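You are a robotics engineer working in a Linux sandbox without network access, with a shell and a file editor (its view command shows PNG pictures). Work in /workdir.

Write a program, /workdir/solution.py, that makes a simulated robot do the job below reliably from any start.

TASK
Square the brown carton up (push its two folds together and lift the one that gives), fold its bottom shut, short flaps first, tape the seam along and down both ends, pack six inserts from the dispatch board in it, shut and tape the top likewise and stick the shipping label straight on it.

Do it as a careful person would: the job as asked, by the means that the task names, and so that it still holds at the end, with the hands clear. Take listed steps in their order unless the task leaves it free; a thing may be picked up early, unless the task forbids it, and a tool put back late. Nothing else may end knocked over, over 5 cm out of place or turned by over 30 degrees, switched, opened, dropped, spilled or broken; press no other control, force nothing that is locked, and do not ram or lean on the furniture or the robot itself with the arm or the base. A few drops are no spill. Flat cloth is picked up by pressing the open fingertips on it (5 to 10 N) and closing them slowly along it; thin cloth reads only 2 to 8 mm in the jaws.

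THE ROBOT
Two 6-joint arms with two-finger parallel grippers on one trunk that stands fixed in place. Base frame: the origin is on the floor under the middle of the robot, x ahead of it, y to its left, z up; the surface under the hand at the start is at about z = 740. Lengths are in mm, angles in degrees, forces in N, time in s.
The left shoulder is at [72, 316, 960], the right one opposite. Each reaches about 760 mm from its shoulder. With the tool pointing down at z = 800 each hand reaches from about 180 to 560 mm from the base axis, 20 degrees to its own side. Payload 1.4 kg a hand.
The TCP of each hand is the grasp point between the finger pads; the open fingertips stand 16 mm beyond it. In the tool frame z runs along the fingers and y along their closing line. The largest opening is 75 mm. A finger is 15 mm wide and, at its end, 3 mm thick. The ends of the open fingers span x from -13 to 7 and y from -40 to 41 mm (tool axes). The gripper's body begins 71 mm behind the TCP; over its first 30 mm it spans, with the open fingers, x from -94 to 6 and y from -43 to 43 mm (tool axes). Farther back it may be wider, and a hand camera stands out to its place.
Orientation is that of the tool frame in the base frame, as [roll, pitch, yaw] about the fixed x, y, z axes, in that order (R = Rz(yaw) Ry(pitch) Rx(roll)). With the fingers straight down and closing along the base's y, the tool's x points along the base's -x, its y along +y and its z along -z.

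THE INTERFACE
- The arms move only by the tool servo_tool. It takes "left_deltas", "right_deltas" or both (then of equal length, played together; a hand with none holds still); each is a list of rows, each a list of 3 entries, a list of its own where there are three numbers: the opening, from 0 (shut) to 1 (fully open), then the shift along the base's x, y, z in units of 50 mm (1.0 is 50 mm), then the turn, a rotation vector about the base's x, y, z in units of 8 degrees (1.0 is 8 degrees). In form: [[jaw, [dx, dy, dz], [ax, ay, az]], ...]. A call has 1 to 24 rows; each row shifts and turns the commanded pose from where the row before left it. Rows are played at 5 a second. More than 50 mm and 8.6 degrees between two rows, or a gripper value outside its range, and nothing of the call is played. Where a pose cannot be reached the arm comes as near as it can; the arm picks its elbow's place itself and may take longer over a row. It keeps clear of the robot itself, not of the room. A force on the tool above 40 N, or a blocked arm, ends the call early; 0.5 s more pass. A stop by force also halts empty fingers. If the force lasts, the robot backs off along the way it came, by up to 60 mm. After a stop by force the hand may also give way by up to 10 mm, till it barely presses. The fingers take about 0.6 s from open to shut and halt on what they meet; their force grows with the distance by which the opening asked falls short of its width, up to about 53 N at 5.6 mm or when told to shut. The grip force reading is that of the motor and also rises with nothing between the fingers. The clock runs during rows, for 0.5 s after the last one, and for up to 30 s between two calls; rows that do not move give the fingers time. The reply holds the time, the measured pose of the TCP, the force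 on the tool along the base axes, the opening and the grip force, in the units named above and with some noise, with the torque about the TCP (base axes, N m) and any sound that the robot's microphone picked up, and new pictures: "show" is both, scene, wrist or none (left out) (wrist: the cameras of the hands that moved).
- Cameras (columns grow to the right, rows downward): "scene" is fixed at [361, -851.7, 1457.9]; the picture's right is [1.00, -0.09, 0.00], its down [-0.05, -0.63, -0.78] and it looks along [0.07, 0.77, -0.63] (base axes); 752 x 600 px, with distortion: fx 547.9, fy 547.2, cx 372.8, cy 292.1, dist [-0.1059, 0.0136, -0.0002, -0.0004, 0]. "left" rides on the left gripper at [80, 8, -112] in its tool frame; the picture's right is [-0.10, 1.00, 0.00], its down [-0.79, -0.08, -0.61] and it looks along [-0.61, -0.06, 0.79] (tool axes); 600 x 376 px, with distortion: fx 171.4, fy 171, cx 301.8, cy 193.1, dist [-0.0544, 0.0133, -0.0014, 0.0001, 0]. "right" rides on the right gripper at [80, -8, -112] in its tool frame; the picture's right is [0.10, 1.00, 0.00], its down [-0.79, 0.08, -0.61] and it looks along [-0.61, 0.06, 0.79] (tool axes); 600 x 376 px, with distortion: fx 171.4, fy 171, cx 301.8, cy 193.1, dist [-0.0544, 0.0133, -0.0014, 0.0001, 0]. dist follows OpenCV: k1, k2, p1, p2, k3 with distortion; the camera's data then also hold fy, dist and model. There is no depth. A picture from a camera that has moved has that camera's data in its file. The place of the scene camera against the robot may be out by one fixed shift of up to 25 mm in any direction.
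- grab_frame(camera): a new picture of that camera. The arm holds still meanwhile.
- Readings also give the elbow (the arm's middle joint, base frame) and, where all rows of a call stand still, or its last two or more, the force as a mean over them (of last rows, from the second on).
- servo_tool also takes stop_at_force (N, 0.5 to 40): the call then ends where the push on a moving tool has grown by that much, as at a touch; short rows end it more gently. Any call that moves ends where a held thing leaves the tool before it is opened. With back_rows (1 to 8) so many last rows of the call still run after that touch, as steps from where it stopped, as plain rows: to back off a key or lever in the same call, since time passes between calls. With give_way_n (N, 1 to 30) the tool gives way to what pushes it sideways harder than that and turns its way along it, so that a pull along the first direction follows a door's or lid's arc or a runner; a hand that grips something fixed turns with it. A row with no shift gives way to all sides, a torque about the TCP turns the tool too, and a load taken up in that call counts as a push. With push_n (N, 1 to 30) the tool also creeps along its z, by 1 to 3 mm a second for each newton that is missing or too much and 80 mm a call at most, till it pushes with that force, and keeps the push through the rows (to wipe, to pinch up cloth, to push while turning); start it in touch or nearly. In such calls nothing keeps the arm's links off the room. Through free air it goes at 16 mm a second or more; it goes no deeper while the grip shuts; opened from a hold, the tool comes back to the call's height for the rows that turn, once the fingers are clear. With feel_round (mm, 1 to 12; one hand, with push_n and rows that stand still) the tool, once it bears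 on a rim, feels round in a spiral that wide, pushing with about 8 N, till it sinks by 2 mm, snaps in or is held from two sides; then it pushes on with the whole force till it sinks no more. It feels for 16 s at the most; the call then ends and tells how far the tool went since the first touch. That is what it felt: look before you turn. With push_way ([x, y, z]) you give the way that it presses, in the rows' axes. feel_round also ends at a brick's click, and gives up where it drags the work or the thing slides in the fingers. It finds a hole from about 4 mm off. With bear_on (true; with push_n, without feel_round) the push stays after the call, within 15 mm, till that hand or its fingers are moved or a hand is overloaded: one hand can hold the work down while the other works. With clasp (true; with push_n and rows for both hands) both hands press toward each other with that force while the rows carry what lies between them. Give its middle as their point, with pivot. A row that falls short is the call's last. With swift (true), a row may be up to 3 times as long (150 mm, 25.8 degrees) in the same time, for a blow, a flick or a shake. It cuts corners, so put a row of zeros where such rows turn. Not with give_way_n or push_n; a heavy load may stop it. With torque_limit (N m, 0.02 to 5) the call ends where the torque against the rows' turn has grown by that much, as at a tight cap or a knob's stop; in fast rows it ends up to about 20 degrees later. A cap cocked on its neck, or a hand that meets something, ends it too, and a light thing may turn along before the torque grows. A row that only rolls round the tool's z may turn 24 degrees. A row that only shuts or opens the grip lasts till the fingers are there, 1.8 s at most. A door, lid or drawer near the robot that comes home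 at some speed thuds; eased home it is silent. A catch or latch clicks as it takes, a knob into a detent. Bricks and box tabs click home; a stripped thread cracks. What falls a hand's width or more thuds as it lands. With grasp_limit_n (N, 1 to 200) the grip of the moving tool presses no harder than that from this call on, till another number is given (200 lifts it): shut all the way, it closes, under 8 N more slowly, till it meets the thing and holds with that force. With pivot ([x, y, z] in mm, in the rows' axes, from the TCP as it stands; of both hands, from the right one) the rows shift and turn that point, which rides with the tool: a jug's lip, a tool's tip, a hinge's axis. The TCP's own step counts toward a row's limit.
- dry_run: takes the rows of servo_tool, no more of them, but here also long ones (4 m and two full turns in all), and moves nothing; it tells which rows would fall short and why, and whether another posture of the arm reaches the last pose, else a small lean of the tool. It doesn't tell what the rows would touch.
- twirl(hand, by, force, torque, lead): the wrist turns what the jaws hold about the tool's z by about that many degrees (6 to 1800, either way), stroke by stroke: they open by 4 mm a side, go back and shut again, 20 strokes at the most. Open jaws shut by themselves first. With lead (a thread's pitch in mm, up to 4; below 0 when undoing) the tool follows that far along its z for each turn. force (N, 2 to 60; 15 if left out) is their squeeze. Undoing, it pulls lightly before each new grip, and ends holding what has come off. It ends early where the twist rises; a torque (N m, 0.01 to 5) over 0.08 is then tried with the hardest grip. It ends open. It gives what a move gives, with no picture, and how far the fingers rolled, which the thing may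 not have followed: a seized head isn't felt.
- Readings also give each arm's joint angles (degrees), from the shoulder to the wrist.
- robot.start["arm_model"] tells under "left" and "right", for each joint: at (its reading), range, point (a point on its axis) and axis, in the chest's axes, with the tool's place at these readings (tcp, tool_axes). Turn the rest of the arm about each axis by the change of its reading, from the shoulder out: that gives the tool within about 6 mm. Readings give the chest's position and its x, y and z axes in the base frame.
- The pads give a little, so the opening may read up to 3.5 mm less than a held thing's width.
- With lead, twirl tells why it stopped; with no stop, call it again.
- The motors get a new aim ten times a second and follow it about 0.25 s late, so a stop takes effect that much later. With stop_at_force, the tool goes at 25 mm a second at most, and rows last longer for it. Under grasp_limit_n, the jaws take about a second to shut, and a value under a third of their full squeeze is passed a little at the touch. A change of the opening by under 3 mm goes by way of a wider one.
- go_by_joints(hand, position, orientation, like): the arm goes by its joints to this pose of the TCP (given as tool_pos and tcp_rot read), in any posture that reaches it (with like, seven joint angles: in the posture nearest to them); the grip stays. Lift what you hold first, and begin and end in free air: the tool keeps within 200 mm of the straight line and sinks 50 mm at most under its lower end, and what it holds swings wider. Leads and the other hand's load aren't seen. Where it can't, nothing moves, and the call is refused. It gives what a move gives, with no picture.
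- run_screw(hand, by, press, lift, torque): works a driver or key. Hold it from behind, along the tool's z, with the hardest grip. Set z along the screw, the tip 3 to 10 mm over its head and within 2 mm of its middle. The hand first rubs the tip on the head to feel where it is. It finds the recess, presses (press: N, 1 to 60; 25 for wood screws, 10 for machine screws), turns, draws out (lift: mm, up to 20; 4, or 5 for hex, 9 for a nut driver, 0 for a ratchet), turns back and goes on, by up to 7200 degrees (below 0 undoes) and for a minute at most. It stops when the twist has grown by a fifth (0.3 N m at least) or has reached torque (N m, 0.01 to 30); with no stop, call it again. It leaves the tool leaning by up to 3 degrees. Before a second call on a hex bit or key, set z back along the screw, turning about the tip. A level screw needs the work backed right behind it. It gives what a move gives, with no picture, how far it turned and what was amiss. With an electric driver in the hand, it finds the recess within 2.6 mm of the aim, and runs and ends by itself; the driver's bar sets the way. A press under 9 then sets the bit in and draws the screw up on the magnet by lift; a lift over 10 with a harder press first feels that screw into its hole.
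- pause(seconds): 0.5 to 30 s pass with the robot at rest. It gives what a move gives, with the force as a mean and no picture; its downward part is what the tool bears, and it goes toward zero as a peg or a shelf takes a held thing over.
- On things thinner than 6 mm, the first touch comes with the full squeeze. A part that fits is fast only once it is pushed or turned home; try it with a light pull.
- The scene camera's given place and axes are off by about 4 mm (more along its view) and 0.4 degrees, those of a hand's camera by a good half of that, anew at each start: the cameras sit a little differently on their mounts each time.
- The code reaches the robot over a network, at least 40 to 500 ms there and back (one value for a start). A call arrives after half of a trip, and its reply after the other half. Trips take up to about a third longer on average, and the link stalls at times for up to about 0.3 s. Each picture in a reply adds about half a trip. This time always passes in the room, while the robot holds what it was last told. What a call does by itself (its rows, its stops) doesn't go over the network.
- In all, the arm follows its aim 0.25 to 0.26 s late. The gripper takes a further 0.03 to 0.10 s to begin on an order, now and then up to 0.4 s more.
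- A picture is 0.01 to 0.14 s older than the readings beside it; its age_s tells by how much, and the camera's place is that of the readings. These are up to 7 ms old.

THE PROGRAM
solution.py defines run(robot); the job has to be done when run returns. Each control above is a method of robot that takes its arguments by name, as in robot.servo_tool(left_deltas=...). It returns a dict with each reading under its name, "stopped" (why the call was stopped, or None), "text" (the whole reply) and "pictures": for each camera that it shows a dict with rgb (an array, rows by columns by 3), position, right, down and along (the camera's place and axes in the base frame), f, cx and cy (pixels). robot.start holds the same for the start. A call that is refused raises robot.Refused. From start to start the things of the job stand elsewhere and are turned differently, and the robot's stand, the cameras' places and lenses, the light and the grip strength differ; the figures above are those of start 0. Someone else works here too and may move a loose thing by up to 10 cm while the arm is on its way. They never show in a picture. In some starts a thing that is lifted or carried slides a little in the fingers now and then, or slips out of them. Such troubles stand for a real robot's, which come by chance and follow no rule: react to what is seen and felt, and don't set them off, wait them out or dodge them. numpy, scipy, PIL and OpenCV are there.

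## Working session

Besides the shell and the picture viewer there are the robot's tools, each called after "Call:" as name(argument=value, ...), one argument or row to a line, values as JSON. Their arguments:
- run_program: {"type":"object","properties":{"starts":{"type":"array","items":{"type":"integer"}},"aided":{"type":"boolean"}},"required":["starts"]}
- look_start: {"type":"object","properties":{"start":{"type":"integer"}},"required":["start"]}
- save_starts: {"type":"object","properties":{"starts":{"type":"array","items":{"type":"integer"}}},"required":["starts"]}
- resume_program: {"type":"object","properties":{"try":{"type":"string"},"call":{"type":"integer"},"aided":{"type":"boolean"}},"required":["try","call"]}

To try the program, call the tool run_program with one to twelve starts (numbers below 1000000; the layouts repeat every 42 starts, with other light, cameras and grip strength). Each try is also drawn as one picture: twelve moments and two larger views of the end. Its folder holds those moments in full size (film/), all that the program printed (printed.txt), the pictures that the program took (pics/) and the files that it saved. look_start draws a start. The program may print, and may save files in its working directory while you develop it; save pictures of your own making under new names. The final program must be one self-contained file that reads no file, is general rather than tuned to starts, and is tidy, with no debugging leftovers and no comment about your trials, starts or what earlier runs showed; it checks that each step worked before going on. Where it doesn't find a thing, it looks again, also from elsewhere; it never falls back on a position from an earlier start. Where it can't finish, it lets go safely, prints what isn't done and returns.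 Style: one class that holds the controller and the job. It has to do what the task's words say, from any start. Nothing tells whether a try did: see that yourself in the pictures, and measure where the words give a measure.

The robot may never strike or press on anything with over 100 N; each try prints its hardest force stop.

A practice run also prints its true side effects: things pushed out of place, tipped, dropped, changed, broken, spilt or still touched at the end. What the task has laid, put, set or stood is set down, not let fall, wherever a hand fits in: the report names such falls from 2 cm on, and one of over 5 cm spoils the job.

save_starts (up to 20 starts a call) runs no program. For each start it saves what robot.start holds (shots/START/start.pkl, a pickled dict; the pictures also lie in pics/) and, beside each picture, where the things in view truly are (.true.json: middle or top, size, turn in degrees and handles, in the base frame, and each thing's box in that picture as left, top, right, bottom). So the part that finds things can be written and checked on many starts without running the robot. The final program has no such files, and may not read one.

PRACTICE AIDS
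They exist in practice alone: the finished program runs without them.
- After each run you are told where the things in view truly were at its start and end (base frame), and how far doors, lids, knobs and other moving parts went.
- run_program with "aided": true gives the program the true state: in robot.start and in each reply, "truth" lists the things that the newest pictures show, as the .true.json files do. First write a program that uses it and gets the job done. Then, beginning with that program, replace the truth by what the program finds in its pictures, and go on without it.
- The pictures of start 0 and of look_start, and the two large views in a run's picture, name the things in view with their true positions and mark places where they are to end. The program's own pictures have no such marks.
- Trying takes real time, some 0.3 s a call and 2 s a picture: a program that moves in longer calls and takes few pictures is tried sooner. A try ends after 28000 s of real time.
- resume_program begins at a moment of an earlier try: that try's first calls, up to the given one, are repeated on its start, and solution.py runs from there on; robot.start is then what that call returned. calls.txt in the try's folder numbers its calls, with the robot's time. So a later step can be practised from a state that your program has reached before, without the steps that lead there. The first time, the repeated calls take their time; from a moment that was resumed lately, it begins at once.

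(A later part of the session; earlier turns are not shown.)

```bash
cd /workdir; grep -v '# DEBUG' dev/job.py > /tmp/tidy.py; sed -n 1,480p /tmp/tidy.py
```

```text
"""Squares up, tapes, packs, shuts and labels a carton with two soft arms.

Lengths are in mm, angles in degrees and forces in N. A pose is a 4 x 4 matrix in the base
frame. A hand is LEFT or RIGHT, which is also the sign of y on its side.
"""
import contextlib
import itertools
import re

import cv2
import numpy as np
from scipy.sparse.csgraph import dijkstra
from scipy.spatial.transform import Rotation

LEFT, RIGHT = HANDS = (1, -1)
NAME = {LEFT: "left", RIGHT: "right"}
X, Y, Z = np.eye(3)

# The arms: link lengths, joint ranges, and how the soft joints behave.
SHOULDER, UPPER_ARM, FOREARM, WRIST_LINK, ELBOW_BEND = 20.0, 264.0, 252.2, 74.1, 13.77
WRIST = np.array([-44.0, 0, -166.2])
LOW = np.array([-147.0, -87, 21, -87, 4, -117])
HIGH = np.array([172.0, 117, 174, 87, 176, 117])
STIFFNESS = np.array([80.0, 80, 80, 10, 10, 10])  # N m per radian
FRICTION = np.array([0.35, 0.95, 0.95, 0.9, 1.05, 0.9])  # how far a joint trails its aim
FLEX = np.array([0.1, 0.03, 0.04, 0.08, 0.11, 0.12])  # unread yield per degree of that trail

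# Points of the shut fingers' end, and balls (x, y, z, radius) that cover the hand.
TIP, HEEL, TOE = np.array([[-3.0, 0, 16], [-13, 0, 16], [7, 0, 16]])
FINGER = np.array([(-8, 1, 12, 4), (2, 1, 12, 4), (-13, 2, 0, 6), (0, 2, 0, 6), (-22, 3, -16, 8),
                   (-3, 5, -16, 9), (-38, 5, -34, 10), (-6, 8, -35, 12), (-72, 6, -58, 11),
                   (-42, 9, -55, 14), (-8, 12, -57, 15)], float)
PALM = np.array([(x, y, -86, 21) for x in (-76, -44, -12) for y in (-25, 25)]
                + [(-44, 0, -120, 35), (-44, 0, -160, 38), (-44, 0, -195, 32), (15, 0, -115, 11),
                   (38, 0, -115, 11), (60, 0, -115, 12), (86, 0, -119, 24)], float)

TABLE = 740.0
BOARD_TOP = 748.0
LABEL_TOP = 823.0
GUN_HEIGHT = 777.0
# The tape gun in its own frame: roller, weight, centre of gravity, and balls that cover it.
ROLLER, GUN_WEIGHT, GUN_BALANCE = np.array([141.0, -50, 0]), 3.5, np.array([20.0, 0, 0])
GUN_BALLS = np.array([(x, -18.5, 0, 19) for x in (-138, -105, -30)] + [(105, -25, 0, 25), (141, -50, -12, 14), (141, -50, 12, 14)]
                     + [(36 + x, 8 + y, 0, 27) for x, y in ((31, 0), (15, 27), (-15, 27), (-31, 0), (-15, -27), (15, -27))])
ON_TOP, ON_WALL = 65.3, 136.3  # the roller's middle from the carton's, as it rolls on these
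ASIDES = (-5, -13, 3, -9, 10, -20)  # offsets of the roller from the seam, tried in turn until the tape takes
FLAT = 2.2  # the angle between the walls of the flat carton
FLAP, FLAP_NOTCH = 86.0, (1.0, 3.0)
# How the carton can rest: its turn from standing, and its middle's height with square and sheared walls.
POSTURES = {"lying": (-90 * X, 3.7, 85), "on flaps": (0 * X, 137, 0), "on end": (90 * Y, 3.7, 120),
            "upright": (0 * X, 53, 0)}
# An insert's width, length and height as it lies on its board, and as it may stand after a fall.
INSERT_SIZES, INSERT_WEIGHT = ((48, 72, 34), (48, 34, 72), (34, 72, 48)), 0.5
INSERTS = [f"insert {number}" for number in range(1, 7)]
SURE = 0.4  # the share of its edges that shows a thing to be there


def unit(v):
    v = np.asarray(v, float)
    return v / (np.linalg.norm(v, axis=-1, keepdims=True) + 1e-12)


def stack(*parts):
    return np.stack(np.broadcast_arrays(*parts), -1).astype(float)


def dot(a, b):
    return (a * b).sum(-1)


def sin(angle):
    return np.sin(np.radians(angle))


def cos(angle):
    return np.cos(np.radians(angle))


def heading(v):
    return np.degrees(np.arctan2(v[..., 1], v[..., 0]))


def wrap(angle, period=360):
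    return (angle + period / 2) % period - period / 2


def pose(axes=np.eye(3), place=(0, 0, 0)):
    out = np.zeros(np.broadcast_shapes(np.shape(axes)[:-2], np.shape(place)[:-1]) + (4, 4))
    out[..., :3, :3], out[..., :3, 3], out[..., 3, 3] = axes, place, 1
    return out


def shift(x=0, y=0, z=0):
    return pose(place=stack(x, y, z))


def turn(axis, angle=1.0):
    """The pose turned by the rotation vector axis * angle."""
    vector = np.asarray(axis, float) * np.asarray(angle, float)[..., None]
    axes = Rotation.from_rotvec(vector.reshape(-1, 3), degrees=True).as_matrix()
    return pose(axes.reshape(vector.shape + (3,)))


def aligned(z, x):
    """The pose with this z axis, and its x axis as near to x as can be."""
    z = unit(z)
    y = unit(np.cross(z, x))
    return pose(stack(np.cross(y, z), y, z))


def put(frame, points):
    return rotate(frame, points) + frame[..., :3, 3]


def rotate(frame, vectors):
    return (frame[..., :3, :3] @ np.asarray(vectors, float)[..., None])[..., 0]


def placed(frame, point, place):
    """The frame, shifted so that this point of it comes to the place."""
    return pose(place=place - put(frame, point)) @ frame


def inverse(frame):
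    return np.linalg.inv(frame)


def twist(a, b):
    """Shift and rotation vector that lead from pose a to pose b."""
    axes = b[..., :3, :3] @ np.swapaxes(a[..., :3, :3], -1, -2)
    vector = Rotation.from_matrix(axes.reshape(-1, 3, 3)).as_rotvec(degrees=True)
    return b[..., :3, 3] - a[..., :3, 3], vector.reshape(axes.shape[:-1])


def blend(a, b, share, pivot=(0, 0, 0)):
    share = np.asarray(share, float)
    place = put(a, pivot) + share[..., None] * (put(b, pivot) - put(a, pivot))
    return placed(turn(twist(a, b)[1], share) @ a, pivot, place)


def box_distance(points, box):
    """Signed distance from a box, which is its frame and its half sizes."""
    frame, half = box
    over = np.abs((points - frame[:3, 3]) @ frame[:3, :3]) - half
    return np.linalg.norm(np.maximum(over, 0), axis=-1) + np.minimum(over.max(-1), 0)


def box(frame, low, high):
    return frame @ pose(place=np.add(low, high) / 2), np.subtract(high, low) / 2


def chain(hand, joints):
    """The tool's pose, and the places of shoulder, elbow, forearm's crook and end, and wrist motor."""
    base, lift, elbow, pitch, swing, roll = np.moveaxis(np.asarray(joints, float), -1, 0)
    out = stack(cos(base), -hand * sin(base), 0)
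    across = np.cross(Z, out)

    def along(rise):
        return cos(rise)[..., None] * out + sin(rise)[..., None] * Z

    a = np.array([60, 300 * hand, 960]) + SHOULDER * out
    b = a + UPPER_ARM * along(90 - lift)
    c = b + FOREARM * along(90 - lift - elbow + ELBOW_BEND)
    link, under = along(90 - lift - elbow - pitch), along(-lift - elbow - pitch)
    z = sin(swing)[..., None] * link - hand * cos(swing)[..., None] * across
    x = cos(roll)[..., None] * under - hand * sin(roll)[..., None] * np.cross(z, under)
    wrist = c + WRIST_LINK * link
    return placed(aligned(z, x), WRIST, wrist), (a, b, c - 245 * along(90 - lift - elbow), c, wrist - 66 * under)


def nominal_mount(hand):
    return shift(79.6, 8 * hand, -112.3) @ aligned((-0.6093, -0.0595 * hand, 0.7907),
                                                   (-0.0975 * hand, 0.9952, 0))


def forward(hand, joints):
    return chain(hand, joints)[0]


def solve(hand, tool):
    """Joint angles for a pose. Beyond the arm's length the elbow's angle leaves its range."""
    wrist = put(tool, WRIST) - [60, 300 * hand, 960]
    out = unit(wrist * [1, 1, 0])
    across = np.cross(Z, out)
    x, z = tool[..., :3, 0], tool[..., :3, 2]
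    link = unit(z - across * dot(z, across)[..., None])
    end = wrist - WRIST_LINK * link - SHOULDER * out
    span = np.linalg.norm(end, axis=-1)
    bend = (span ** 2 - UPPER_ARM ** 2 - FOREARM ** 2) / (2 * UPPER_ARM * FOREARM)
    bend = np.degrees(np.arccos(np.clip(bend, -1, 1)))
    rise = heading(stack(dot(end, out), end[..., 2])) + heading(
        stack(UPPER_ARM + FOREARM * cos(bend), FOREARM * sin(bend)))
    elbow = bend + ELBOW_BEND - np.maximum(span - UPPER_ARM - FOREARM, 0) / 3
    pitch = wrap(rise - bend - ELBOW_BEND - heading(stack(dot(link, out), link[..., 2])))
    swing = heading(stack(-hand * dot(z, across), dot(z, link)))
    under = np.cross(across, link)
    roll = heading(stack(dot(under, x), -hand * dot(np.cross(under, x), z)))
    return stack(-hand * heading(out), 90 - rise, elbow, pitch, swing, roll)


def eased(hand, tool, pivot=TIP):
    """The pose, leant outward about a point of the tool as far as the wrist's range calls for."""
    for _ in range(6):
        joints = solve(hand, tool)
        axis = stack(-hand * sin(joints[..., 0]), -cos(joints[..., 0]), 0)
        lean = 0.6 * np.maximum(np.maximum(joints[..., 3] - 76, 2 * (38 - joints[..., 2])).clip(None, 20), 0)
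        tool = placed(turn(axis, lean) @ tool, pivot, put(tool, pivot))
    return tool


def jacobian(hand, joints, point):
    """Shift of a point of the tool per degree of each joint, a row for each."""
    joints = np.asarray(joints)[..., None, :]
    return (put(forward(hand, joints + 0.01 * np.eye(6)), point)
            - put(forward(hand, joints), point)) / 0.01


def lean_for(hand, joints, point, force):
    """How far the joints' aims must lead for this point of the tool to exert the force."""
    torque = dot(jacobian(hand, joints, point), np.asarray(force, float)[..., None, :])
    return np.degrees(np.degrees(torque) / 1000 / STIFFNESS) * (1 + FLEX)


# The things of the job, each as a list of boxes. Values start with x, y and yaw, and may come in rows.

def level(values, height=0.0):
    values = np.asarray(values, float)
    return shift(values[..., 0], values[..., 1], height) @ turn(Z, values[..., 2])


def block(length, width, low, high):
    return lambda values: [box(level(values), (-length / 2, -width / 2, low), (length / 2, width / 2, high))]


def leaflet_shape(values):
    return [box(level(values, TABLE + 2) @ turn(Y, -60), (0, -210, -1), (297, 210, 1))]


def gun_parts(frame):
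    """Handle, roll, hub and roller."""
    return [box(frame, (-153.5, -29.5, -16), (-33, -7.5, 16)), box(frame, (-19, -47, -24), (91, 63, 24)),
            box(frame, (-2, -30, 24), (74, 46, 25)), box(frame, (128.5, -62.5, -25), (153.5, -37.5, 25))]


def gun_shape(values):
    return gun_parts(level(values, GUN_HEIGHT))


def carton_frame(values, posture):
    """The carton's middle, with x along its long walls and z toward the end that is worked on."""
    tip, rise, side = POSTURES[posture]
    return level(values, TABLE + rise + side * sin(np.asarray(values)[..., 3])) @ turn(tip)


def carton_parts(values, posture):
    """Walls, flaps of the worked end and flaps of the other end, each in the order +y, +x, -y, -x.

    The values go on with the angle between the walls and the eight flaps' angles.
    """
    values = np.asarray(values, float)
    frame, skew = carton_frame(values, posture), values[..., 3]
    long_wall = shift(85 * cos(skew), 85 * sin(skew) + 2)
    short_wall = shift(120) @ turn(Z, skew - 180) @ shift(0, 2)
    walls = [(frame @ turn(Z, about) @ wall, half) for about in (0, 180)
             for wall, half in ((long_wall, np.array([120, 1.8, 51])), (short_wall, np.array([85, 1.8, 47])))]
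    flaps = [box(wall @ turn(Y, 180 * end) @ shift(z=half[2]) @ turn(X, values[..., 4 + 4 * end + i]),
                 (FLAP_NOTCH[i % 2] - half[0], -1.8, 0), (half[0] - FLAP_NOTCH[i % 2], 1.8, FLAP))
             for end in (0, 1) for i, (wall, half) in enumerate(walls)]
    return walls + flaps


def balance(parts):
    """The centre of gravity of boxes of one material."""
    return np.average([frame[:3, 3] for frame, _ in parts], 0, [half.prod() for _, half in parts])


SHAPES = {"table edge": block(1, 1000, TABLE - 2, TABLE), "leaflet": leaflet_shape,
          "taping board": block(270, 330, TABLE, BOARD_TOP), "gun": gun_shape,
          "label": block(76, 114, LABEL_TOP - 1, LABEL_TOP),
          "dispatch board": block(180, 320, TABLE, BOARD_TOP)}


def sideways(hand, lean, pitch):
    """A hand that points ahead and down by pitch, leans out to its side and has its camera outermost."""
    return turn(Y, pitch) @ aligned(stack(cos(lean), -hand * sin(lean), 0), hand * Y)


def outline(half):
    """Short strokes along a box's edges, as their two ends. A square box stands for a drum."""
    if half[0] == half[1]:
        angles = np.arange(0, 360, 400 / half[0])[:, None] + np.degrees([[[0]], [[1 / half[0]]]])
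        return stack(half[0] * cos(angles), half[0] * sin(angles), [-half[2], half[2]]).reshape(2, -1, 3)
    strokes = []
    for axis, a, b in itertools.product(range(3), (-1, 1), (-1, 1)):
        along = np.linspace(-half[axis], half[axis], 2 + int(half[axis] / 5))[1:-1] + [[0], [1]]
        strokes.append(np.roll(stack(along, a * half[axis - 2], b * half[axis - 1]), axis, -1))
    return np.concatenate(strokes, 1)


def hidden(points, eye, parts):
    """Which points lie behind any of these boxes."""
    out = np.zeros(len(points), bool)
    for frame, half in parts:
        half = np.maximum(half * ([0.8, 0.8, 1] if half[0] == half[1] else 1) - 0.7, 0.01)
        start = (points - frame[:3, 3]) @ frame[:3, :3]
        way = (eye - points) @ frame[:3, :3] + 1e-9
        a, b = (-half - start) / way, (half - start) / way
        out |= np.minimum(a, b).max(1).clip(0) < np.maximum(a, b).min(1).clip(None, 1)
    return out


class CartonJob:
    """The controller of both arms, what it knows of the bench, and the job's steps."""

    def __init__(self, robot):
        self.robot = robot
        self.reading = robot.start
        self.random = np.random.default_rng(0)
        self.offset = {h: np.zeros(6) for h in HANDS}  # true less read joint angles
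        self.mount = {h: nominal_mount(h) for h in HANDS}
        self.point = {h: TIP for h in HANDS}  # the point of the tool that works
        self.load = {h: None for h in HANDS}  # weight, its place and the balls of a held thing
        self.held, self.taken = {}, {}  # the frame of a held thing in the tool's, and its name
        self.jaw = {h: min(1.0, self.reading[NAME[h] + "_opening"] / 75) for h in HANDS}
        self.things = {"table": [box(pose(), (150, -1000, 600), (1200, 1000, TABLE))]}
        self.keep_off(0)
        self.failures = 0  # how often the present step has gone wrong
        self.known = {}  # the values of each thing's shape
        self.posture = "lying"
        self.rivals = []  # other postures and values that the last move may have left the carton in
        self.home = None  # where the tape gun belongs
        self.size = dict.fromkeys(INSERTS, INSERT_SIZES[0])
        self.packed = []
        self.fallen = None  # an insert that may have fallen, and has not been seen since
        self.insert_hold = self.label_hold = None  # the chosen ways to hold these
        self.rips = 0  # how often tape was heard to come off the roll
        self.command, self.goal, self.force, self.way, self.trim = {}, {}, {}, {}, {}
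        self.start_from_readings()

    # ---------------------------------------------------------------- driving the arms

    def call(self, name, **arguments):
        reply = getattr(self.robot, name)(**arguments)
        self.reading = {**self.reading, **reply}
        self.rips += "rip" in reply["text"].partition("heard:")[2].partition("\n")[0]
        return reply

    def read_pose(self, hand):
        angles = self.reading[NAME[hand] + "_tcp_rot"]
        return pose(Rotation.from_euler("xyz", angles, degrees=True).as_matrix(),
                    self.reading[NAME[hand] + "_tool_pos"])

    def joints(self, hand, read=None):
        """The true joint angles, as well as they are known."""
        read = solve(hand, self.read_pose(hand) if read is None else read)
        return read + self.offset[hand] + FLEX * (read - solve(hand, self.command[hand]))

    def tool(self, hand):
        return forward(hand, self.joints(hand))

    def wanted(self, hand):
        return forward(hand, self.goal[hand])

    def error(self, hand):
        """From the working point to where it should be."""
        return put(self.wanted(hand), self.point[hand]) - put(self.tool(hand), self.point[hand])

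    def opening(self, hand):
        return self.reading[NAME[hand] + "_opening"]

    def start_from_readings(self):
        """The robot holds its measured poses at the start and after a stop."""
        for hand in HANDS:
            self.command[hand] = self.read_pose(hand)
            self.goal[hand] = self.joints(hand)
            self.force[hand], self.way[hand], self.trim[hand] = np.zeros(3), np.zeros(6), np.zeros(6)

    def recover(self):
        """After rows that were not played, makes the measured poses the commanded ones."""
        self.start_from_readings()
        for hand, tool in self.command.items():
            with contextlib.suppress(self.robot.Refused):
                self.call("go_by_joints", hand=NAME[hand], position=tool[:3, 3].tolist(),
                          orientation=Rotation.from_matrix(tool[:3, :3]).as_euler("xyz", degrees=True).tolist())

    def send(self, aims, jaws, pressing=False, again=2):
        """Plays rows of motor angles and jaw openings, split as the robot needs them.

        Friction alone can stop a call. Hands that are meant to press, or are near their aims, then go on again.
        """
        rows, sources, count = {h: [] for h in aims}, [], len(next(iter(aims.values())))
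        for i in range(count):
            ends = {h: forward(h, np.clip(aims[h][i], LOW, HIGH)) for h in aims}
            steps = {h: twist(self.command[h], ends[h]) for h in aims}
            parts = 1 + int(max(max(np.linalg.norm(d) / 49, np.linalg.norm(r) / 8.5)
                                for d, r in steps.values()))
            sources += parts * [i]
            for hand, (d, r) in steps.items():
                self.command[hand], self.jaw[hand] = ends[hand], float(jaws[hand][i])
                rows[hand] += parts * [[self.jaw[hand], (d / 50 / parts).tolist(),
                                        (r / 8 / parts).tolist()]]
        for first in range(0, len(sources), 24):
            self.call("servo_tool", **{NAME[h] + "_deltas": rows[h][first:first + 24] for h in rows})
            row = re.search(r"row (\d+).*(blocked|limit)", self.reading["stopped"] or "")
            if row and again:
                done = sources[min(first + int(row[1]), len(sources)) - 1]
                lag = max(np.linalg.norm(twist(self.read_pose(h), forward(h, aims[h][done]))[0]) for h in aims)
                if pressing or lag < 90:
                    rest = {h: np.tile(solve(h, self.command[h]), (count - done, 1)) for h in HANDS}
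                    for hand in aims:
                        relief = 0 if pressing else 0.5 * self.trim[hand]
                        rest[hand], self.trim[hand] = aims[hand][done:] - relief, self.trim[hand] - relief
                    self.command = {h: self.read_pose(h) for h in HANDS}
                    return self.send(rest, {h: [self.jaw[h]] * (count - done) for h in HANDS}, pressing, again - 1)
            if self.reading["stopped"]:
                self.start_from_readings()
                raise RuntimeError(f"the arm was stopped: {self.reading['stopped']}")
            if "approached as far as" in self.reading["text"]:
                self.recover()
                self.keep_off(self.caution + 10)
                raise RuntimeError("the arm fell short of its way")

    def follow(self, paths, forces=None, jaws=None, rest=True):
        """Follows rows of true joint angles, leading them for friction, weight and force."""
        aims, openings = {}, {}
        for hand, path in paths.items():
            force = (forces or {}).get(hand, np.zeros((len(path), 3)))
            aim = path - self.offset[hand] + self.trim[hand]
            aim += lean_for(hand, path, self.point[hand], force)
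            if self.load[hand]:
                aim += lean_for(hand, path, self.load[hand][1], self.load[hand][0] * Z)
            lead = []
            for joints in path:
                self.way[hand] = np.clip(self.way[hand] + 4 * (joints - self.goal[hand]), -1, 1)
                self.goal[hand] = joints
                lead.append(FRICTION * self.way[hand])
            self.force[hand] = force[-1]
            aims[hand] = aim + lead
            if rest:
                aims[hand] = np.vstack([aims[hand], aims[hand][-1], aim[-1] + 0.5 * lead[-1]])
            jaw = (jaws or {}).get(hand, self.jaw[hand])
            openings[hand] = np.interp(range(len(aims[hand])), (-1, len(path) - 1),
                                       (self.jaw[hand], jaw))
        self.send(aims, openings, any(np.any(force) for force in (forces or {}).values()))

    def move(self, poses, forces=None, jaws=None, step=25, rest=True):
        """Moves the hands together in straight lines through their poses.

        Each hand exerts its force (one, or one for each pose) with its working point.
        """
        poses = {h: np.reshape(p, (-1, 4, 4)) for h, p in poses.items()}
        keys = {h: np.concatenate([[self.wanted(h)], poses[h]]) for h in poses}
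        loads = {h: np.vstack([self.force[h], np.broadcast_to(
            (forces or {}).get(h, 0.0), (len(poses[h]), 3))]) for h in poses}
        paths, pushes = {h: [] for h in poses}, {h: [] for h in poses}
        for i in range(len(next(iter(poses.values())))):
            rows = 1 + int(max(max(
                np.linalg.norm(np.diff(put(keys[h][i:i + 2], self.point[h]), axis=0)) / step,
                np.linalg.norm(twist(*keys[h][i:i + 2])[1]) / min(6.5, step / 3),
                np.linalg.norm(loads[h][i + 1] - loads[h][i]) / 2.5) for h in poses))
            share = np.arange(1, rows + 1) / rows
            for h in poses:
                paths[h].extend(solve(h, blend(*keys[h][i:i + 2], share, self.point[h])))
                pushes[h].extend(loads[h][i] + share[:, None] * (loads[h][i + 1] - loads[h][i]))
        for hand in poses:
            if self.slack(hand, np.array(paths[hand])).min() < -4:
                raise RuntimeError(f"the {NAME[hand]} hand cannot reach its work")
        self.follow({h: np.array(paths[h]) for h in poses},
                    {h: np.array(pushes[h]) for h in poses}, jaws, rest)

    def settle(self, *hands, within=2.5):
        """In free air: works the remaining error of the joints off."""
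        for _ in range(3):
            hands = [h for h in hands if np.linalg.norm(self.error(h)) > within]
            if not hands:
                return
            for hand in hands:
                miss = self.goal[hand] - self.joints(hand)
                short = miss * self.way[hand] > 0
                self.trim[hand] = np.clip(self.trim[hand] + np.where(
```

```bash
cd /workdir; sed -n 481,960p /tmp/tidy.py
```

```text
                    short | (abs(miss) > FRICTION), 0.8 * miss, 0), -3, 3)
                self.way[hand] = np.where(abs(miss) > 0.2, np.sign(miss), 0)
            self.follow({h: self.goal[h][None] for h in hands})

    def track(self, ways, axes, force, most, free=(1, 1, 1)):
        """Follows rows of poses and learns the force that this takes, along the free ones of these axes."""
        learnt = {h: np.array(force, float) for h in ways}
        for i in range(len(next(iter(ways.values())))):
            self.move({h: ways[h][i] for h in ways},
                      {h: rotate(axes[h][i], learnt[h]) for h in ways}, step=14, rest=False)
            if max(np.linalg.norm(self.error(hand)) for hand in ways) > 45:
                self.goal.update({hand: self.joints(hand) for hand in ways})
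                raise RuntimeError("the hand cannot follow its way")
            for hand in ways:
                arm, along = (hand, self.goal[hand], self.point[hand]), axes[hand][i, :3, :3].T
                give = lean_for(*arm, along) @ jacobian(*arm) @ along.T + np.eye(3)
                learnt[hand] += 0.7 * np.linalg.solve(give, along @ self.error(hand) * free) * free
                learnt[hand] *= np.where(free, most / max(most, np.linalg.norm(learnt[hand] * free)), 1)

    def grip(self, hand, jaw):
        """Sets the jaws and waits for them."""
        self.send({hand: np.tile(solve(hand, self.command[hand]), (3, 1))}, {hand: [jaw] * 3})

    # ---------------------------------------------------------------- keeping clear

    def keep_off(self, caution):
        """Sets how much extra room the arms leave to the trunk and to each other."""
        self.caution = caution
        self.things["robot"] = [box(pose(), (-100, -400, 812), (168 + caution, 400, 895 + caution))]

    def slack(self, hand, joints):
        """Degrees left to the nearest end of a joint's range."""
        read = joints - self.offset[hand]
        return np.minimum(read - LOW, HIGH - read).min(-1)

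    def balls(self, hand, joints, jaw=None, fingers=0, laden=True):
        """Centres and radii of the balls that cover an arm, less so many from each finger's end."""
        tool, (shoulder, elbow, crook, end, motor) = chain(hand, joints)
        finger = FINGER[fingers:] + [0, 37.5 * (self.jaw[hand] if jaw is None else jaw), 0, 0]
        held = self.load[hand][2] if self.load[hand] and laden else np.zeros((0, 4))
        local = np.vstack([finger, finger * [1, -1, 1, 1], PALM, held])
        links = [shoulder + t * (elbow - shoulder) for t in (0.4, 0.7, 1)]
        links += [crook + t * (end - crook) for t in (0.2, 0.4, 0.6, 0.8, 1)] + [motor]
        centres = local[:, :3] @ np.swapaxes(tool[..., :3, :3], -1, -2) + tool[..., None, :3, 3]
        return (np.concatenate([centres, np.stack(links, -2)], -2),
                np.r_[local[:, 3], 45, 50, 64, 52, 40, 36, 36, 42, 40])

    def room(self, hand, joints, jaw=None, fingers=0, ignore=(), parts=()):
        """Distance between an arm and these boxes, or else the things on the bench."""
        centres, radii = self.balls(hand, joints, jaw, fingers, laden=not fingers)
        parts = parts or [part for name, boxes in self.things.items() if name not in ignore for part in boxes]
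        return np.min([(box_distance(centres, part) - radii).min(-1) for part in parts], 0)

    def apart(self, hand, joints, others):
        """Distance between an arm and the other one."""
        (a, ra), (b, rb) = self.balls(hand, joints), self.balls(-hand, others)
        squares = (dot(a, a)[..., None] + dot(b, b)[..., None, :]
                   - 2 * a @ np.swapaxes(b, -1, -2))
        return (np.sqrt(np.maximum(squares, 0)) - ra[:, None] - rb).min((-1, -2)) - self.caution / 2

    def clearance(self, hand, joints):
        return np.minimum(self.room(hand, joints), self.apart(hand, joints, self.goal[-hand]) - 10)

    def route(self, hand, target, margin):
        """Corners of a free way in joint space to the target, or None."""
        lever = np.array([8.0, 7, 6, 4.5, 4, 3])
        ends = np.array([self.goal[hand], target])
        tight = self.clearance(hand, ends) - 2

        def free(a, b):
            path = np.linspace(a, b, 3 + int(np.linalg.norm((b - a) * lever) / 18))
            away = np.linalg.norm((path[:, None] - ends) * lever, axis=-1)
            return (self.clearance(hand, path) > np.minimum(margin, (tight + 0.1 * away).min(1))).all()

        if free(*ends):
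            return ends
        spread = self.random.uniform(0.1, 1, (600, 1)) * [35, 30, 35, 45, 40, 45]
        nodes = self.random.normal(
            ends[0] + self.random.uniform(-0.3, 1.3, (600, 1)).clip(0, 1) * (ends[1] - ends[0]), spread)
        nodes = nodes[(self.slack(hand, nodes) > 2) & (self.clearance(hand, nodes) > margin + 5)]
        nodes = np.vstack([ends, nodes[:160]])
        cost = np.linalg.norm((nodes[:, None] - nodes) * lever, axis=-1) + 80
        proven = set()
        for _ in range(700):
            before = dijkstra(cost, indices=1, return_predecessors=True)[1]
            way = [0]
            while way[-1] > 1 or len(way) == 1:
                way.append(before[way[-1]])
            if way[-1] < 0:
                break
            for a, b in itertools.pairwise(way):
                if (a, b) not in proven and not free(nodes[a], nodes[b]):
                    cost[a, b] = cost[b, a] = np.inf
                    break
                proven.add((a, b))
            else:
                return nodes[way]
        return None

    def travel(self, hand, target, jaw=None):
        """Goes to a pose by a way that touches nothing."""
        joints = solve(hand, target)
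        if self.slack(hand, joints) < -2:
            raise RuntimeError(f"the {NAME[hand]} hand cannot reach its work")
        for margin in (30, 18, 10):
            corners = self.route(hand, joints, margin)
            if corners is not None:
                break
        else:
            raise RuntimeError(f"the {NAME[hand]} hand finds no free way")
        path, pace = [], 0.65 if self.load[hand] or margin < 20 else 1
        for a, b in itertools.pairwise(corners):
            tools = forward(hand, np.linspace(a, b, 11))
            d, r = (10 * np.linalg.norm(v, axis=1).max() for v in twist(tools[:-1], tools[1:]))
            share = np.linspace(0, 1, 3 + int(max(d / 38, r / 7) / pace))[1:, None]
            path.extend(a + (b - a) * (share - 0.06 * sin(360 * share)))
        self.trim[hand] *= 0.5
        self.follow({hand: np.array(path)}, jaws=None if jaw is None else {hand: jaw})

    def approach(self, ways, jaws=None):
        """Brings hands to the first poses of their ways. A hand that would be in the way is parked."""
        for turn_number, (hand, way) in enumerate(ways.items()):
            joints = solve(hand, way[:1] if -hand in ways else way)
            if not turn_number and self.apart(hand, joints, self.goal[-hand]).min() < 35:
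                self.park(-hand)
            self.travel(hand, way[0], None if self.load[hand] else (jaws or {}).get(hand, 0))
        self.settle(*ways)

    def rating(self, hand, ways, jaw=None, fingers=0, ignore=()):
        """Rates ways (rows of poses) by reach and room: 1 is ample, 0 is none."""
        joints = solve(hand, ways)
        reach = self.slack(hand, joints).min(-1) / 15
        rating = np.minimum(reach, 1) + 0.02 * np.minimum(reach, 3)
        good = reach > -0.2
        room = self.room(hand, joints[good], jaw, fingers, ignore).min(-1) / 20
        rating[good] += np.minimum(room - np.minimum(reach[good], 1), 0)
        return rating

    def touching(self, hand, ways, jaw, row):
        """Rates ways on which the fingertips move the carton, which they meet in this row."""
        return np.minimum(self.rating(hand, ways, jaw, ignore=("carton",)),
                          self.rating(hand, ways[:, row:row + 1], jaw, fingers=4) + 0.5)

    def best(self, rating, *choices):
        """The best rating among the combinations of the choices, and its combination.

        First choices are liked. After a failure, chance has a say.
        """
        options = np.array(list(itertools.product(*choices)), float)
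        ratings = np.concatenate([rating(*part.T[..., None])
                                  for part in np.array_split(options, 1 + len(options) // 200)])
        unusual = (abs(options - options[0]) / (np.ptp(options, axis=0) + 1e-9)).sum(1)
        best = np.argmax(ratings - 0.15 * unusual + 0.1 * min(self.failures, 2) * self.random.random(len(options)))
        return ratings[best], options[best]

    def choose(self, what, rating, *choices, least=-0.15):
        rating, option = self.best(rating, *choices)
        if rating < least - 0.15 * self.failures:
            raise RuntimeError(f"there is no reach or room to {what}")
        return option

    # ---------------------------------------------------------------- cameras

    def picture(self, hand):
        """A picture, with what is needed to place its camera."""
        view = dict(self.call("grab_frame", camera=NAME[hand])["pictures"][NAME[hand]])
        camera = pose(place=view["position"]) @ aligned(view["along"], view["right"])
        joints = self.joints(hand, camera @ inverse(nominal_mount(hand)))
        view.update(hand=hand, joints=joints - self.offset[hand],
                    pose=forward(hand, joints) @ self.mount[hand])
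        own = np.column_stack(self.balls(hand, joints, self.opening(hand) / 75, laden=False))
        other = np.column_stack(self.balls(-hand, self.joints(-hand), self.opening(-hand) / 75))
        slide = np.array([(-4, y, -66, 15) for y in np.linspace(-1, 1, 7) * (22 + 0.45 * self.opening(hand))])
        slide[:, :3] = put(forward(hand, joints), slide[:, :3])
        own = np.vstack([slide, own[np.linalg.norm(own[:, :3] - view["pose"][:3, 3], axis=1) > 72]])
        view["clear"] = self.unhidden(view, np.vstack([own + [0, 0, 0, 2], other + [0, 0, 0, 5]]))
        return view

    @staticmethod
    def pixels(view, points):
        """Where points show in a picture; far outside it for those behind or beside the camera."""
        world = inverse(view["pose"]).astype(np.float32)
        x, y, depth = world[:3, :3] @ points.reshape(-1, 3).T.astype(np.float32) + world[:3, 3:]
        depth = np.maximum(depth, 1e-3)
        x, y = (x / depth).clip(-5, 5), (y / depth).clip(-5, 5)
        k1, k2, p1, p2, k3, fx, fy, cx, cy = map(float, [*view["dist"], *(view[k] for k in ("f", "fy", "cx", "cy"))])
        r2 = np.minimum(x * x + y * y, 6)
        gain = 1 + r2 * (k1 + r2 * (k2 + r2 * k3)) + 2 * (p1 * y + p2 * x)
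        return np.stack([fx * (x * gain + p2 * r2) + cx, fy * (y * gain + p1 * r2) + cy],
                        -1).reshape(points.shape[:-1] + (2,))

    @staticmethod
    def sample(image, pixels):
        flat = pixels.reshape(-1, pixels.shape[-2], 2).astype(np.float32)
        out = cv2.remap(image, flat, None, cv2.INTER_LINEAR)
        return out.reshape(pixels.shape[:-1] + image.shape[2:])

    def unhidden(self, view, balls):
        """Mask of the picture that these balls leave free."""
        mask = np.ones(view["rgb"].shape[:2], np.uint8)
        ring = stack(cos(np.arange(0, 360, 30)), sin(np.arange(0, 360, 30)), 0)
        for centre, radius in zip(balls[:, :3], balls[:, 3]):
            sight = centre - view["pose"][:3, 3]
            rim = centre + 1.1 * radius * rotate(aligned(sight, (0.3, 0.5, 0.8)), ring)
            rim = rim[unit(rim - view["pose"][:3, 3]) @ view["pose"][:3, 2] > 0.2]
            if len(rim) > 2:
                cv2.fillConvexPoly(mask, cv2.convexHull(self.pixels(view, rim).astype(np.int32)), 0)
        return mask

    def masked(self, view, balls):
        """The picture without what these balls cover."""
        return {**{key: part for key, part in view.items() if key != "edges"},
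                "clear": view["clear"] & self.unhidden(view, np.reshape(balls, (-1, 4)))}

    @staticmethod
    def grid(height, pitch):
        """Points of a level map of the bench, ahead at the top and the left at the left."""
        return stack(np.arange(860, 140, -pitch)[:, None], np.arange(760, -760, -pitch), height)

    def from_above(self, view, points):
        """The picture laid onto a map's points, and how well it shows each."""
        pixels = self.pixels(view, points)
        sight = points - view["pose"][:3, 3]
        steep = -unit(sight)[..., 2]
        worth = self.sample(view["clear"], pixels) * (steep > 0.4) * steep ** 3
        return self.sample(view["rgb"], pixels), worth * 300 / max(sight[0, 0, 2] * -1, 200)

    def viewpoints(self, hand, target, distances, slopes, bearings=(0, 360), count=1500):
        """Joint angles with a free arm and the target in the camera's open view."""
        slope, bearing, roll, distance, off = self.random.uniform(
            *np.transpose([slopes, bearings, (0, 360), distances, (8, 22)]), (count, 5)).T
        back = stack(cos(slope) * cos(bearing), cos(slope) * sin(bearing), sin(slope))
        tools = aligned(-back, stack(cos(roll), sin(roll), 0)) @ turn(Y, off)
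        joints = solve(hand, placed(tools, self.mount[hand][:3, 3], target + distance[:, None] * back))
        joints = joints[self.slack(hand, joints) > 6]
        return joints[self.clearance(hand, joints) > 30]

    def park(self, hand):
        self.travel(hand, forward(hand, np.array([-35.0, -15, 115, 45, 90, 0])))

    # ---------------------------------------------------------------- calibration

    def tour(self):
        """Pictures of the bench from many postures of both arms."""
        self.things["unknown"] = [box(pose(), (180, -900, TABLE), (900, 900, 835)),
                                  box(pose(), (630, -900, TABLE), (900, 900, 1150))]
        views = []
        for hand in sorted(HANDS, key=lambda h: h * self.tool(h)[1, 3]):
            self.park(hand)
        for hand in HANDS:
            chosen = [self.goal[hand]]
            for side, lowest in 3 * [(370, 55), (0, 65), (330, 45), (-230, 38)]:
                options = self.viewpoints(hand, np.array([460, side * hand, 760]), (250, 420),
                                          (lowest, 90), count=3000)
                options = options[self.slack(hand, options) > 10]
                novelty = np.linalg.norm((options[:, None] - chosen) * [1.3, 1, 1, 1.3, 1.2, 0.7], axis=-1)
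                chosen.append(options[novelty.min(1).argmax()])
            for joints in sorted(chosen[1:], key=lambda q: q[5] + 0.4 * q[0]):
                self.travel(hand, forward(hand, joints), jaw=0)
                views.append(self.picture(hand))
            self.park(hand)
        return views

    def features(self, view):
        """Marks in a picture: their places on the map, looks, rays and whether they are print."""
        points = self.grid(775, 1.6)
        image, worth = self.from_above(view, points)
        grey = cv2.cvtColor(image, cv2.COLOR_RGB2GRAY)
        sift = cv2.SIFT_create(contrastThreshold=0.02, edgeThreshold=6)
        found = sift.detect(grey, cv2.erode((worth > 0).astype(np.uint8), np.ones((11, 11))))
        marks = {(k.pt, k.size): cv2.KeyPoint(*k.pt, k.size, 0, octave=k.octave)
                 for k in found if k.size < 16}
        if len(marks) < 3:
            return None
        marks, looks = sift.compute(grey, list(marks.values()))
        at = np.array([k.pt for k in marks])
        places = points[0, 0] - 1.6 * stack(at[:, 1], at[:, 0], 0)
        pale = cv2.dilate(image.min(-1), np.ones((9, 9)))
        return (places, np.sqrt(looks / looks.sum(1, keepdims=True)),
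                unit(put(inverse(view["pose"]), places)), self.sample(pale, at) > 0.7 * pale.max())

    def matches(self, views):
        """Marks seen in two pictures: the pictures' numbers, both rays, and whether they are print."""
        marks, out = [self.features(view) for view in views], []
        for (i, a), (j, b) in itertools.combinations(enumerate(marks), 2):
            if a and b:
                unlike = 1 - a[1] @ b[1].T
                unlike[np.linalg.norm(a[0][:, None] - b[0], axis=-1) > 90] = 2
                mate, (first, second) = unlike.argmin(1), np.partition(unlike, 1).T[:2]
                k = np.flatnonzero((unlike.argmin(0)[mate] == np.arange(len(mate)))
                                   & (first < 0.7 * second) & (first < 0.1))
                k = self.random.permutation(k)[:60]
                out.append((np.full(len(k), i), np.full(len(k), j), a[2][k], b[2][mate[k]], a[3][k]))
        return [np.concatenate(part) for part in zip(*out)]

    def calibrate(self, views):
        """Finds the joints' zero errors and the cameras' mounts that make the pictures agree.

        Each picture may also turn a little by itself, for the play in the joints.
        """
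        first, second, rays_a, rays_b, printed = self.matches(views)
        doubt = np.r_[np.tile([1.5, 0.5, 0.5, 3, 3, 3, 1.2, 1.2, 1.2, 0.2, 0.2, 0.2], 2),
                      np.full(3 * len(views), 0.2)]
        hands = np.array([view["hand"] for view in views])
        joints = np.array([view["joints"] for view in views])

        def unpack(values):
            values = values * doubt
            arms = {h: (v[:6], nominal_mount(h) @ shift(*v[6:9]) @ turn(v[9:]))
                    for h, v in zip(HANDS, values[:24].reshape(2, 12))}
            cameras = turn(values[24:].reshape(-1, 3))
            for hand, (offset, mount) in arms.items():
                own = hands == hand
                cameras[own] = forward(hand, joints[own] + offset) @ mount @ cameras[own]
            return arms, cameras

        def misses(values):
            """By how many pixels two rays miss, the height where they meet, and pixels per mm of it."""
            cameras = unpack(values)[1]
            a, b = rotate(cameras[first], rays_a), rotate(cameras[second], rays_b)
            base, normal = cameras[second, :3, 3] - cameras[first, :3, 3], np.cross(a, b)
            spans = np.hypot(*(np.linalg.norm(np.cross(base, ray), axis=1) for ray in (a, b)))
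            reach = dot(np.cross(base, b), normal) / dot(normal, normal)
            return (171 * dot(base, normal) / spans, cameras[first, 2, 3] + reach * a[:, 2],
                    0.2 * np.linalg.norm(normal, axis=1))

        values = np.zeros(len(doubt))
        for scale in (14, 10, 7, 5, 3.5, 2.5, 2, 1.5, 1.2, 1, 0.8, 0.7, 0.7):
            across, height, gain = misses(values)
            known = np.where(height > LABEL_TOP - 20.5, LABEL_TOP, BOARD_TOP + INSERT_SIZES[0][2])
            flat = printed & (abs(height - known) < 5 * scale + 4) & (scale < 3)
            trials = [misses(values + 1e-3 * e) for e in np.eye(len(values))]
            miss = np.r_[across, (height - known) * gain]
            slopes = np.array([np.r_[t[0] - across, (t[1] - height) * gain] for t in trials]) / 1e-3
            weight = np.r_[abs(height - 820) < 110 + 10 * scale, flat] / (1 + (miss / scale) ** 2) ** 2
            weight /= 3 * min(scale, 2) ** 2
            values -= np.linalg.solve(slopes * weight @ slopes.T + np.eye(len(values)),
                                      slopes @ (weight * miss) + values)
        pairs = (hands[first] + hands[second])[abs(across) < 1]
        if min((pairs == kind).sum() for kind in (-2, 0, 2)) < 40:
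            raise RuntimeError("the pictures do not agree")
        arms, cameras = unpack(values)
        for hand, (offset, mount) in arms.items():
            self.goal[hand] = self.goal[hand] + offset - self.offset[hand]
            self.offset[hand], self.mount[hand] = offset, mount
        for view, camera in zip(views, cameras):
            view["pose"] = camera

    # ---------------------------------------------------------------- finding things

    def edges(self, view, blur):
        """The picture's edges as vectors of twice their direction, spread over so many pixels; and its mask."""
        if "edges" not in view:
            image = np.log(cv2.GaussianBlur(view["rgb"].astype(np.float32), (0, 0), 0.8) + 15)
            image = np.dstack([image.mean(-1), 1.5 * (image[..., 0] - image[..., 2])])
            slope = (cv2.Scharr(image, -1, 1, 0) + 1j * cv2.Scharr(image, -1, 0, 1)) / 32
            doubled = (slope ** 2).sum(-1)
            power, across = abs(doubled), np.angle(doubled) / 2
            at, step = stack(*np.indices(power.shape)[::-1]), stack(np.cos(across), np.sin(across))
            ridge = power >= np.maximum(self.sample(power, at + step), self.sample(power, at - step))
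            doubled *= -1.0 * ridge * view["clear"] / (power + 0.025 ** 2)
            view["edges"] = stack(doubled.real, doubled.imag).astype(np.float32)
        spread = cv2.GaussianBlur(view["edges"], (0, 0), blur) * (2.5 * blur)
        spread /= np.maximum(1, np.hypot(spread[..., :1], spread[..., 1:]))
        return np.dstack([spread, view["clear"]])

    def rate(self, shape, rows, views, maps, hiding, most=None):
        """For rows of values, the share of a shape's edges that the pictures show there.

        What the shape hides of itself is judged from the first row.
        """
        parts = shape(rows)
        first = [(frame[0], half) for frame, half in parts]
        wires = [outline(half) for _, half in parts]
        points = np.vstack([put(frame, wire[0]) for (frame, _), wire in zip(first, wires)])
        owner = np.repeat(range(len(parts)), [wire.shape[1] for wire in wires])
        wires = np.concatenate(wires, 1).astype(np.float32)
        frames = np.stack([frame[:, :3] for frame, _ in parts], 1).astype(np.float32)
        scores, total = np.zeros(len(rows)), np.full(len(rows), 10.0)
        for view, edges in zip(views, maps):
            seen = np.flatnonzero(~hidden(points, view["pose"][:3, 3], [*first, *hiding]))
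            seen = np.sort(self.random.permutation(seen)[:most])
            for chunk in np.array_split(np.arange(len(rows)), 1 + len(rows) // 500) if len(seen) else ():
                start, end = self.pixels(view, np.concatenate(
                    [wires[:, None, seen[owner[seen] == i]] @ np.swapaxes(frames[chunk, i, :, :3], 1, 2)
                     + frames[chunk, None, i, :, 3] for i in np.unique(owner[seen])], 2))
                (x, y), (a, b, clear) = np.moveaxis(end - start, -1, 0), np.moveaxis(self.sample(edges, start), -1, 0)
                scores[chunk] += ((a * (x * x - y * y) + b * 2 * x * y) / (x * x + y * y + 0.02)).clip(0).sum(1)
                total[chunk] += (0.2 + 0.8 * clear).sum(1)
        return scores / total

    def fit(self, shape, views, guess, spread, hiding=()):
        """The values, within their spread from the guess, that lay a shape best onto the edges; and how well.

        Rival candidates are improved by random steps, in ever sharper pictures, while the worst drop out.
        """
        guess, spread = np.array(guess, float), np.array(spread, float)
        corners = np.stack([put(frame, sign * half) for sign in (1, -1) for frame, half
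                            in shape(guess + np.eye(len(guess) + 1, len(guess), -1))], 1)
        grain = np.minimum(1.5 / np.linalg.norm(corners[1:] - corners[0], axis=-1).max(1).clip(0.01), spread) + 1e-9
        count = int(np.clip(2 * np.prod(np.maximum(spread / (4 * grain), 1)), 300, 30000))
        rows = np.vstack([guess, guess + spread * self.random.uniform(-1, 1, (count, len(guess)))])
        rivals = min(32, 4 + count // 300)
        for blur in (6, 4, 2.6, 1.7, 1.2):
            maps = [self.edges(view, blur) for view in views]
            for _ in range(3):
                scores = self.rate(shape, rows, views, maps, hiding, 70 if rivals > 8 else 200)
                rows = rows[np.argsort(0.006 * (((rows - guess) / (spread + 1e-9)) ** 2).sum(1) - scores)]
                elite = []
                while len(elite) < rivals and len(rows):
                    near = (abs(rows - rows[0]) < 2 * blur * grain).all(1)
                    elite.append(np.resize(rows[near], (6, len(guess))))
                    rows = rows[~near]
                parents = np.repeat(np.vstack(elite), max(6, 36 // len(elite)), 0)
                noise = self.random.normal(0, 0.5 * blur * grain, parents.shape)
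                noise *= self.random.random(noise.shape) < 3 / np.count_nonzero(spread)
                rows = np.vstack([*elite, parents + noise]).clip(guess - spread, guess + spread)
            rivals = rivals // 2 + 1 if blur > 2 else 1
        best = elite[0].mean(0)
        return best, self.rate(shape, best[None], views, maps, hiding)[0]

    def showing(self, views, place, radius, count):
        """The pictures that show the surroundings of a place best."""
        ring = stack(place[0] + radius * cos(np.arange(0, 360, 30)), place[1] + radius * sin(np.arange(0, 360, 30)), 770)

        def worth(view):
            sight = view["pose"][:3, 3] - ring
            return np.mean(self.sample(view["clear"], self.pixels(view, ring)) * sight[:, 2] / dot(sight, sight))

        return sorted(views, key=worth)[-count:]

    def shape(self, name, posture=None):
        if name in INSERTS:
            low, (width, length, height) = self.footing(name), posture or self.size[name]
            return block(width, length, low, low + height)
        return SHAPES.get(name, lambda values: carton_parts(values, posture or self.posture))

    def footing(self, insert):
        """The height of what an insert lies on."""
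        place = np.r_[self.known.get(insert, self.known["dispatch board"])[:2], TABLE + 4]
        return BOARD_TOP if box_distance(place, self.things["dispatch board"][0]) < 5 else TABLE

    def note(self, name, values):
        """Takes these values as the thing's state."""
        self.known[name] = np.array(values, float)
        self.things[name] = self.shape(name)(self.known[name])
        if name == "label":
            self.things["feeder"] = [box(level(values), (-64, -40, TABLE), (64, 90, LABEL_TOP))]

    def survey(self, views):
        """Finds everything on the bench."""
        def find(name, guess, spread):
            guess, spread = np.array(guess, float), np.array(spread, float)
            rough = self.fit(self.shape(name), self.showing(views, guess, 1.2 * spread[:2].max(), 10), guess, spread)[0]
            spread[:3] = np.minimum(spread[:3], (10, 10, 3))
            values, found = self.fit(self.shape(name), self.showing(views, rough, 80, 8), rough, spread)
            if found < (0.15 if name == "table edge" else 0.3):
                raise RuntimeError(f"the {name} is not to be seen")
            self.note(name, values)
            return values

        find("table edge", (280, 0, 0), (140, 0, 10))
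        find("leaflet", (720, 0, 0), (150, 200, 12))
        find("carton", np.r_[450, -50, 90, FLAT, np.zeros(8)], np.r_[170, 170, 90, np.zeros(9)])
        board = find("taping board", (450, -420, -90), (170, 170, 25))
        find("gun", board + [0, 60, 90], (110, 110, 30))
        find("label", board + [45, -60, 0], (110, 110, 20))
        board = find("dispatch board", (450, 350, 0), (170, 200, 90))
        for name, place in zip(INSERTS, itertools.product((-41, 41), (-102, 0, 102), (0,))):
            find(name, np.r_[put(level(board), place)[:2], board[2]], (30, 40, 25))
        del self.things["unknown"]

    def face(self, hand, target, distance, anew=False):
        """Brings a hand's camera to a view of the target from its own side: the nearest, or any."""
        for slopes, bearings, spread in (((38, 62), (25, 85), 30), ((30, 90), (10, 120), 70)):
            options = self.viewpoints(hand, target, distance + np.array([-spread, spread]), slopes,
                                      sorted(180 - hand * np.array(bearings)), 2500)
            if len(options):
                away = np.linalg.norm(options - self.goal[hand], axis=1) * (not anew)
                self.travel(hand, forward(hand, options[away.argmin()]), jaw=0)
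```

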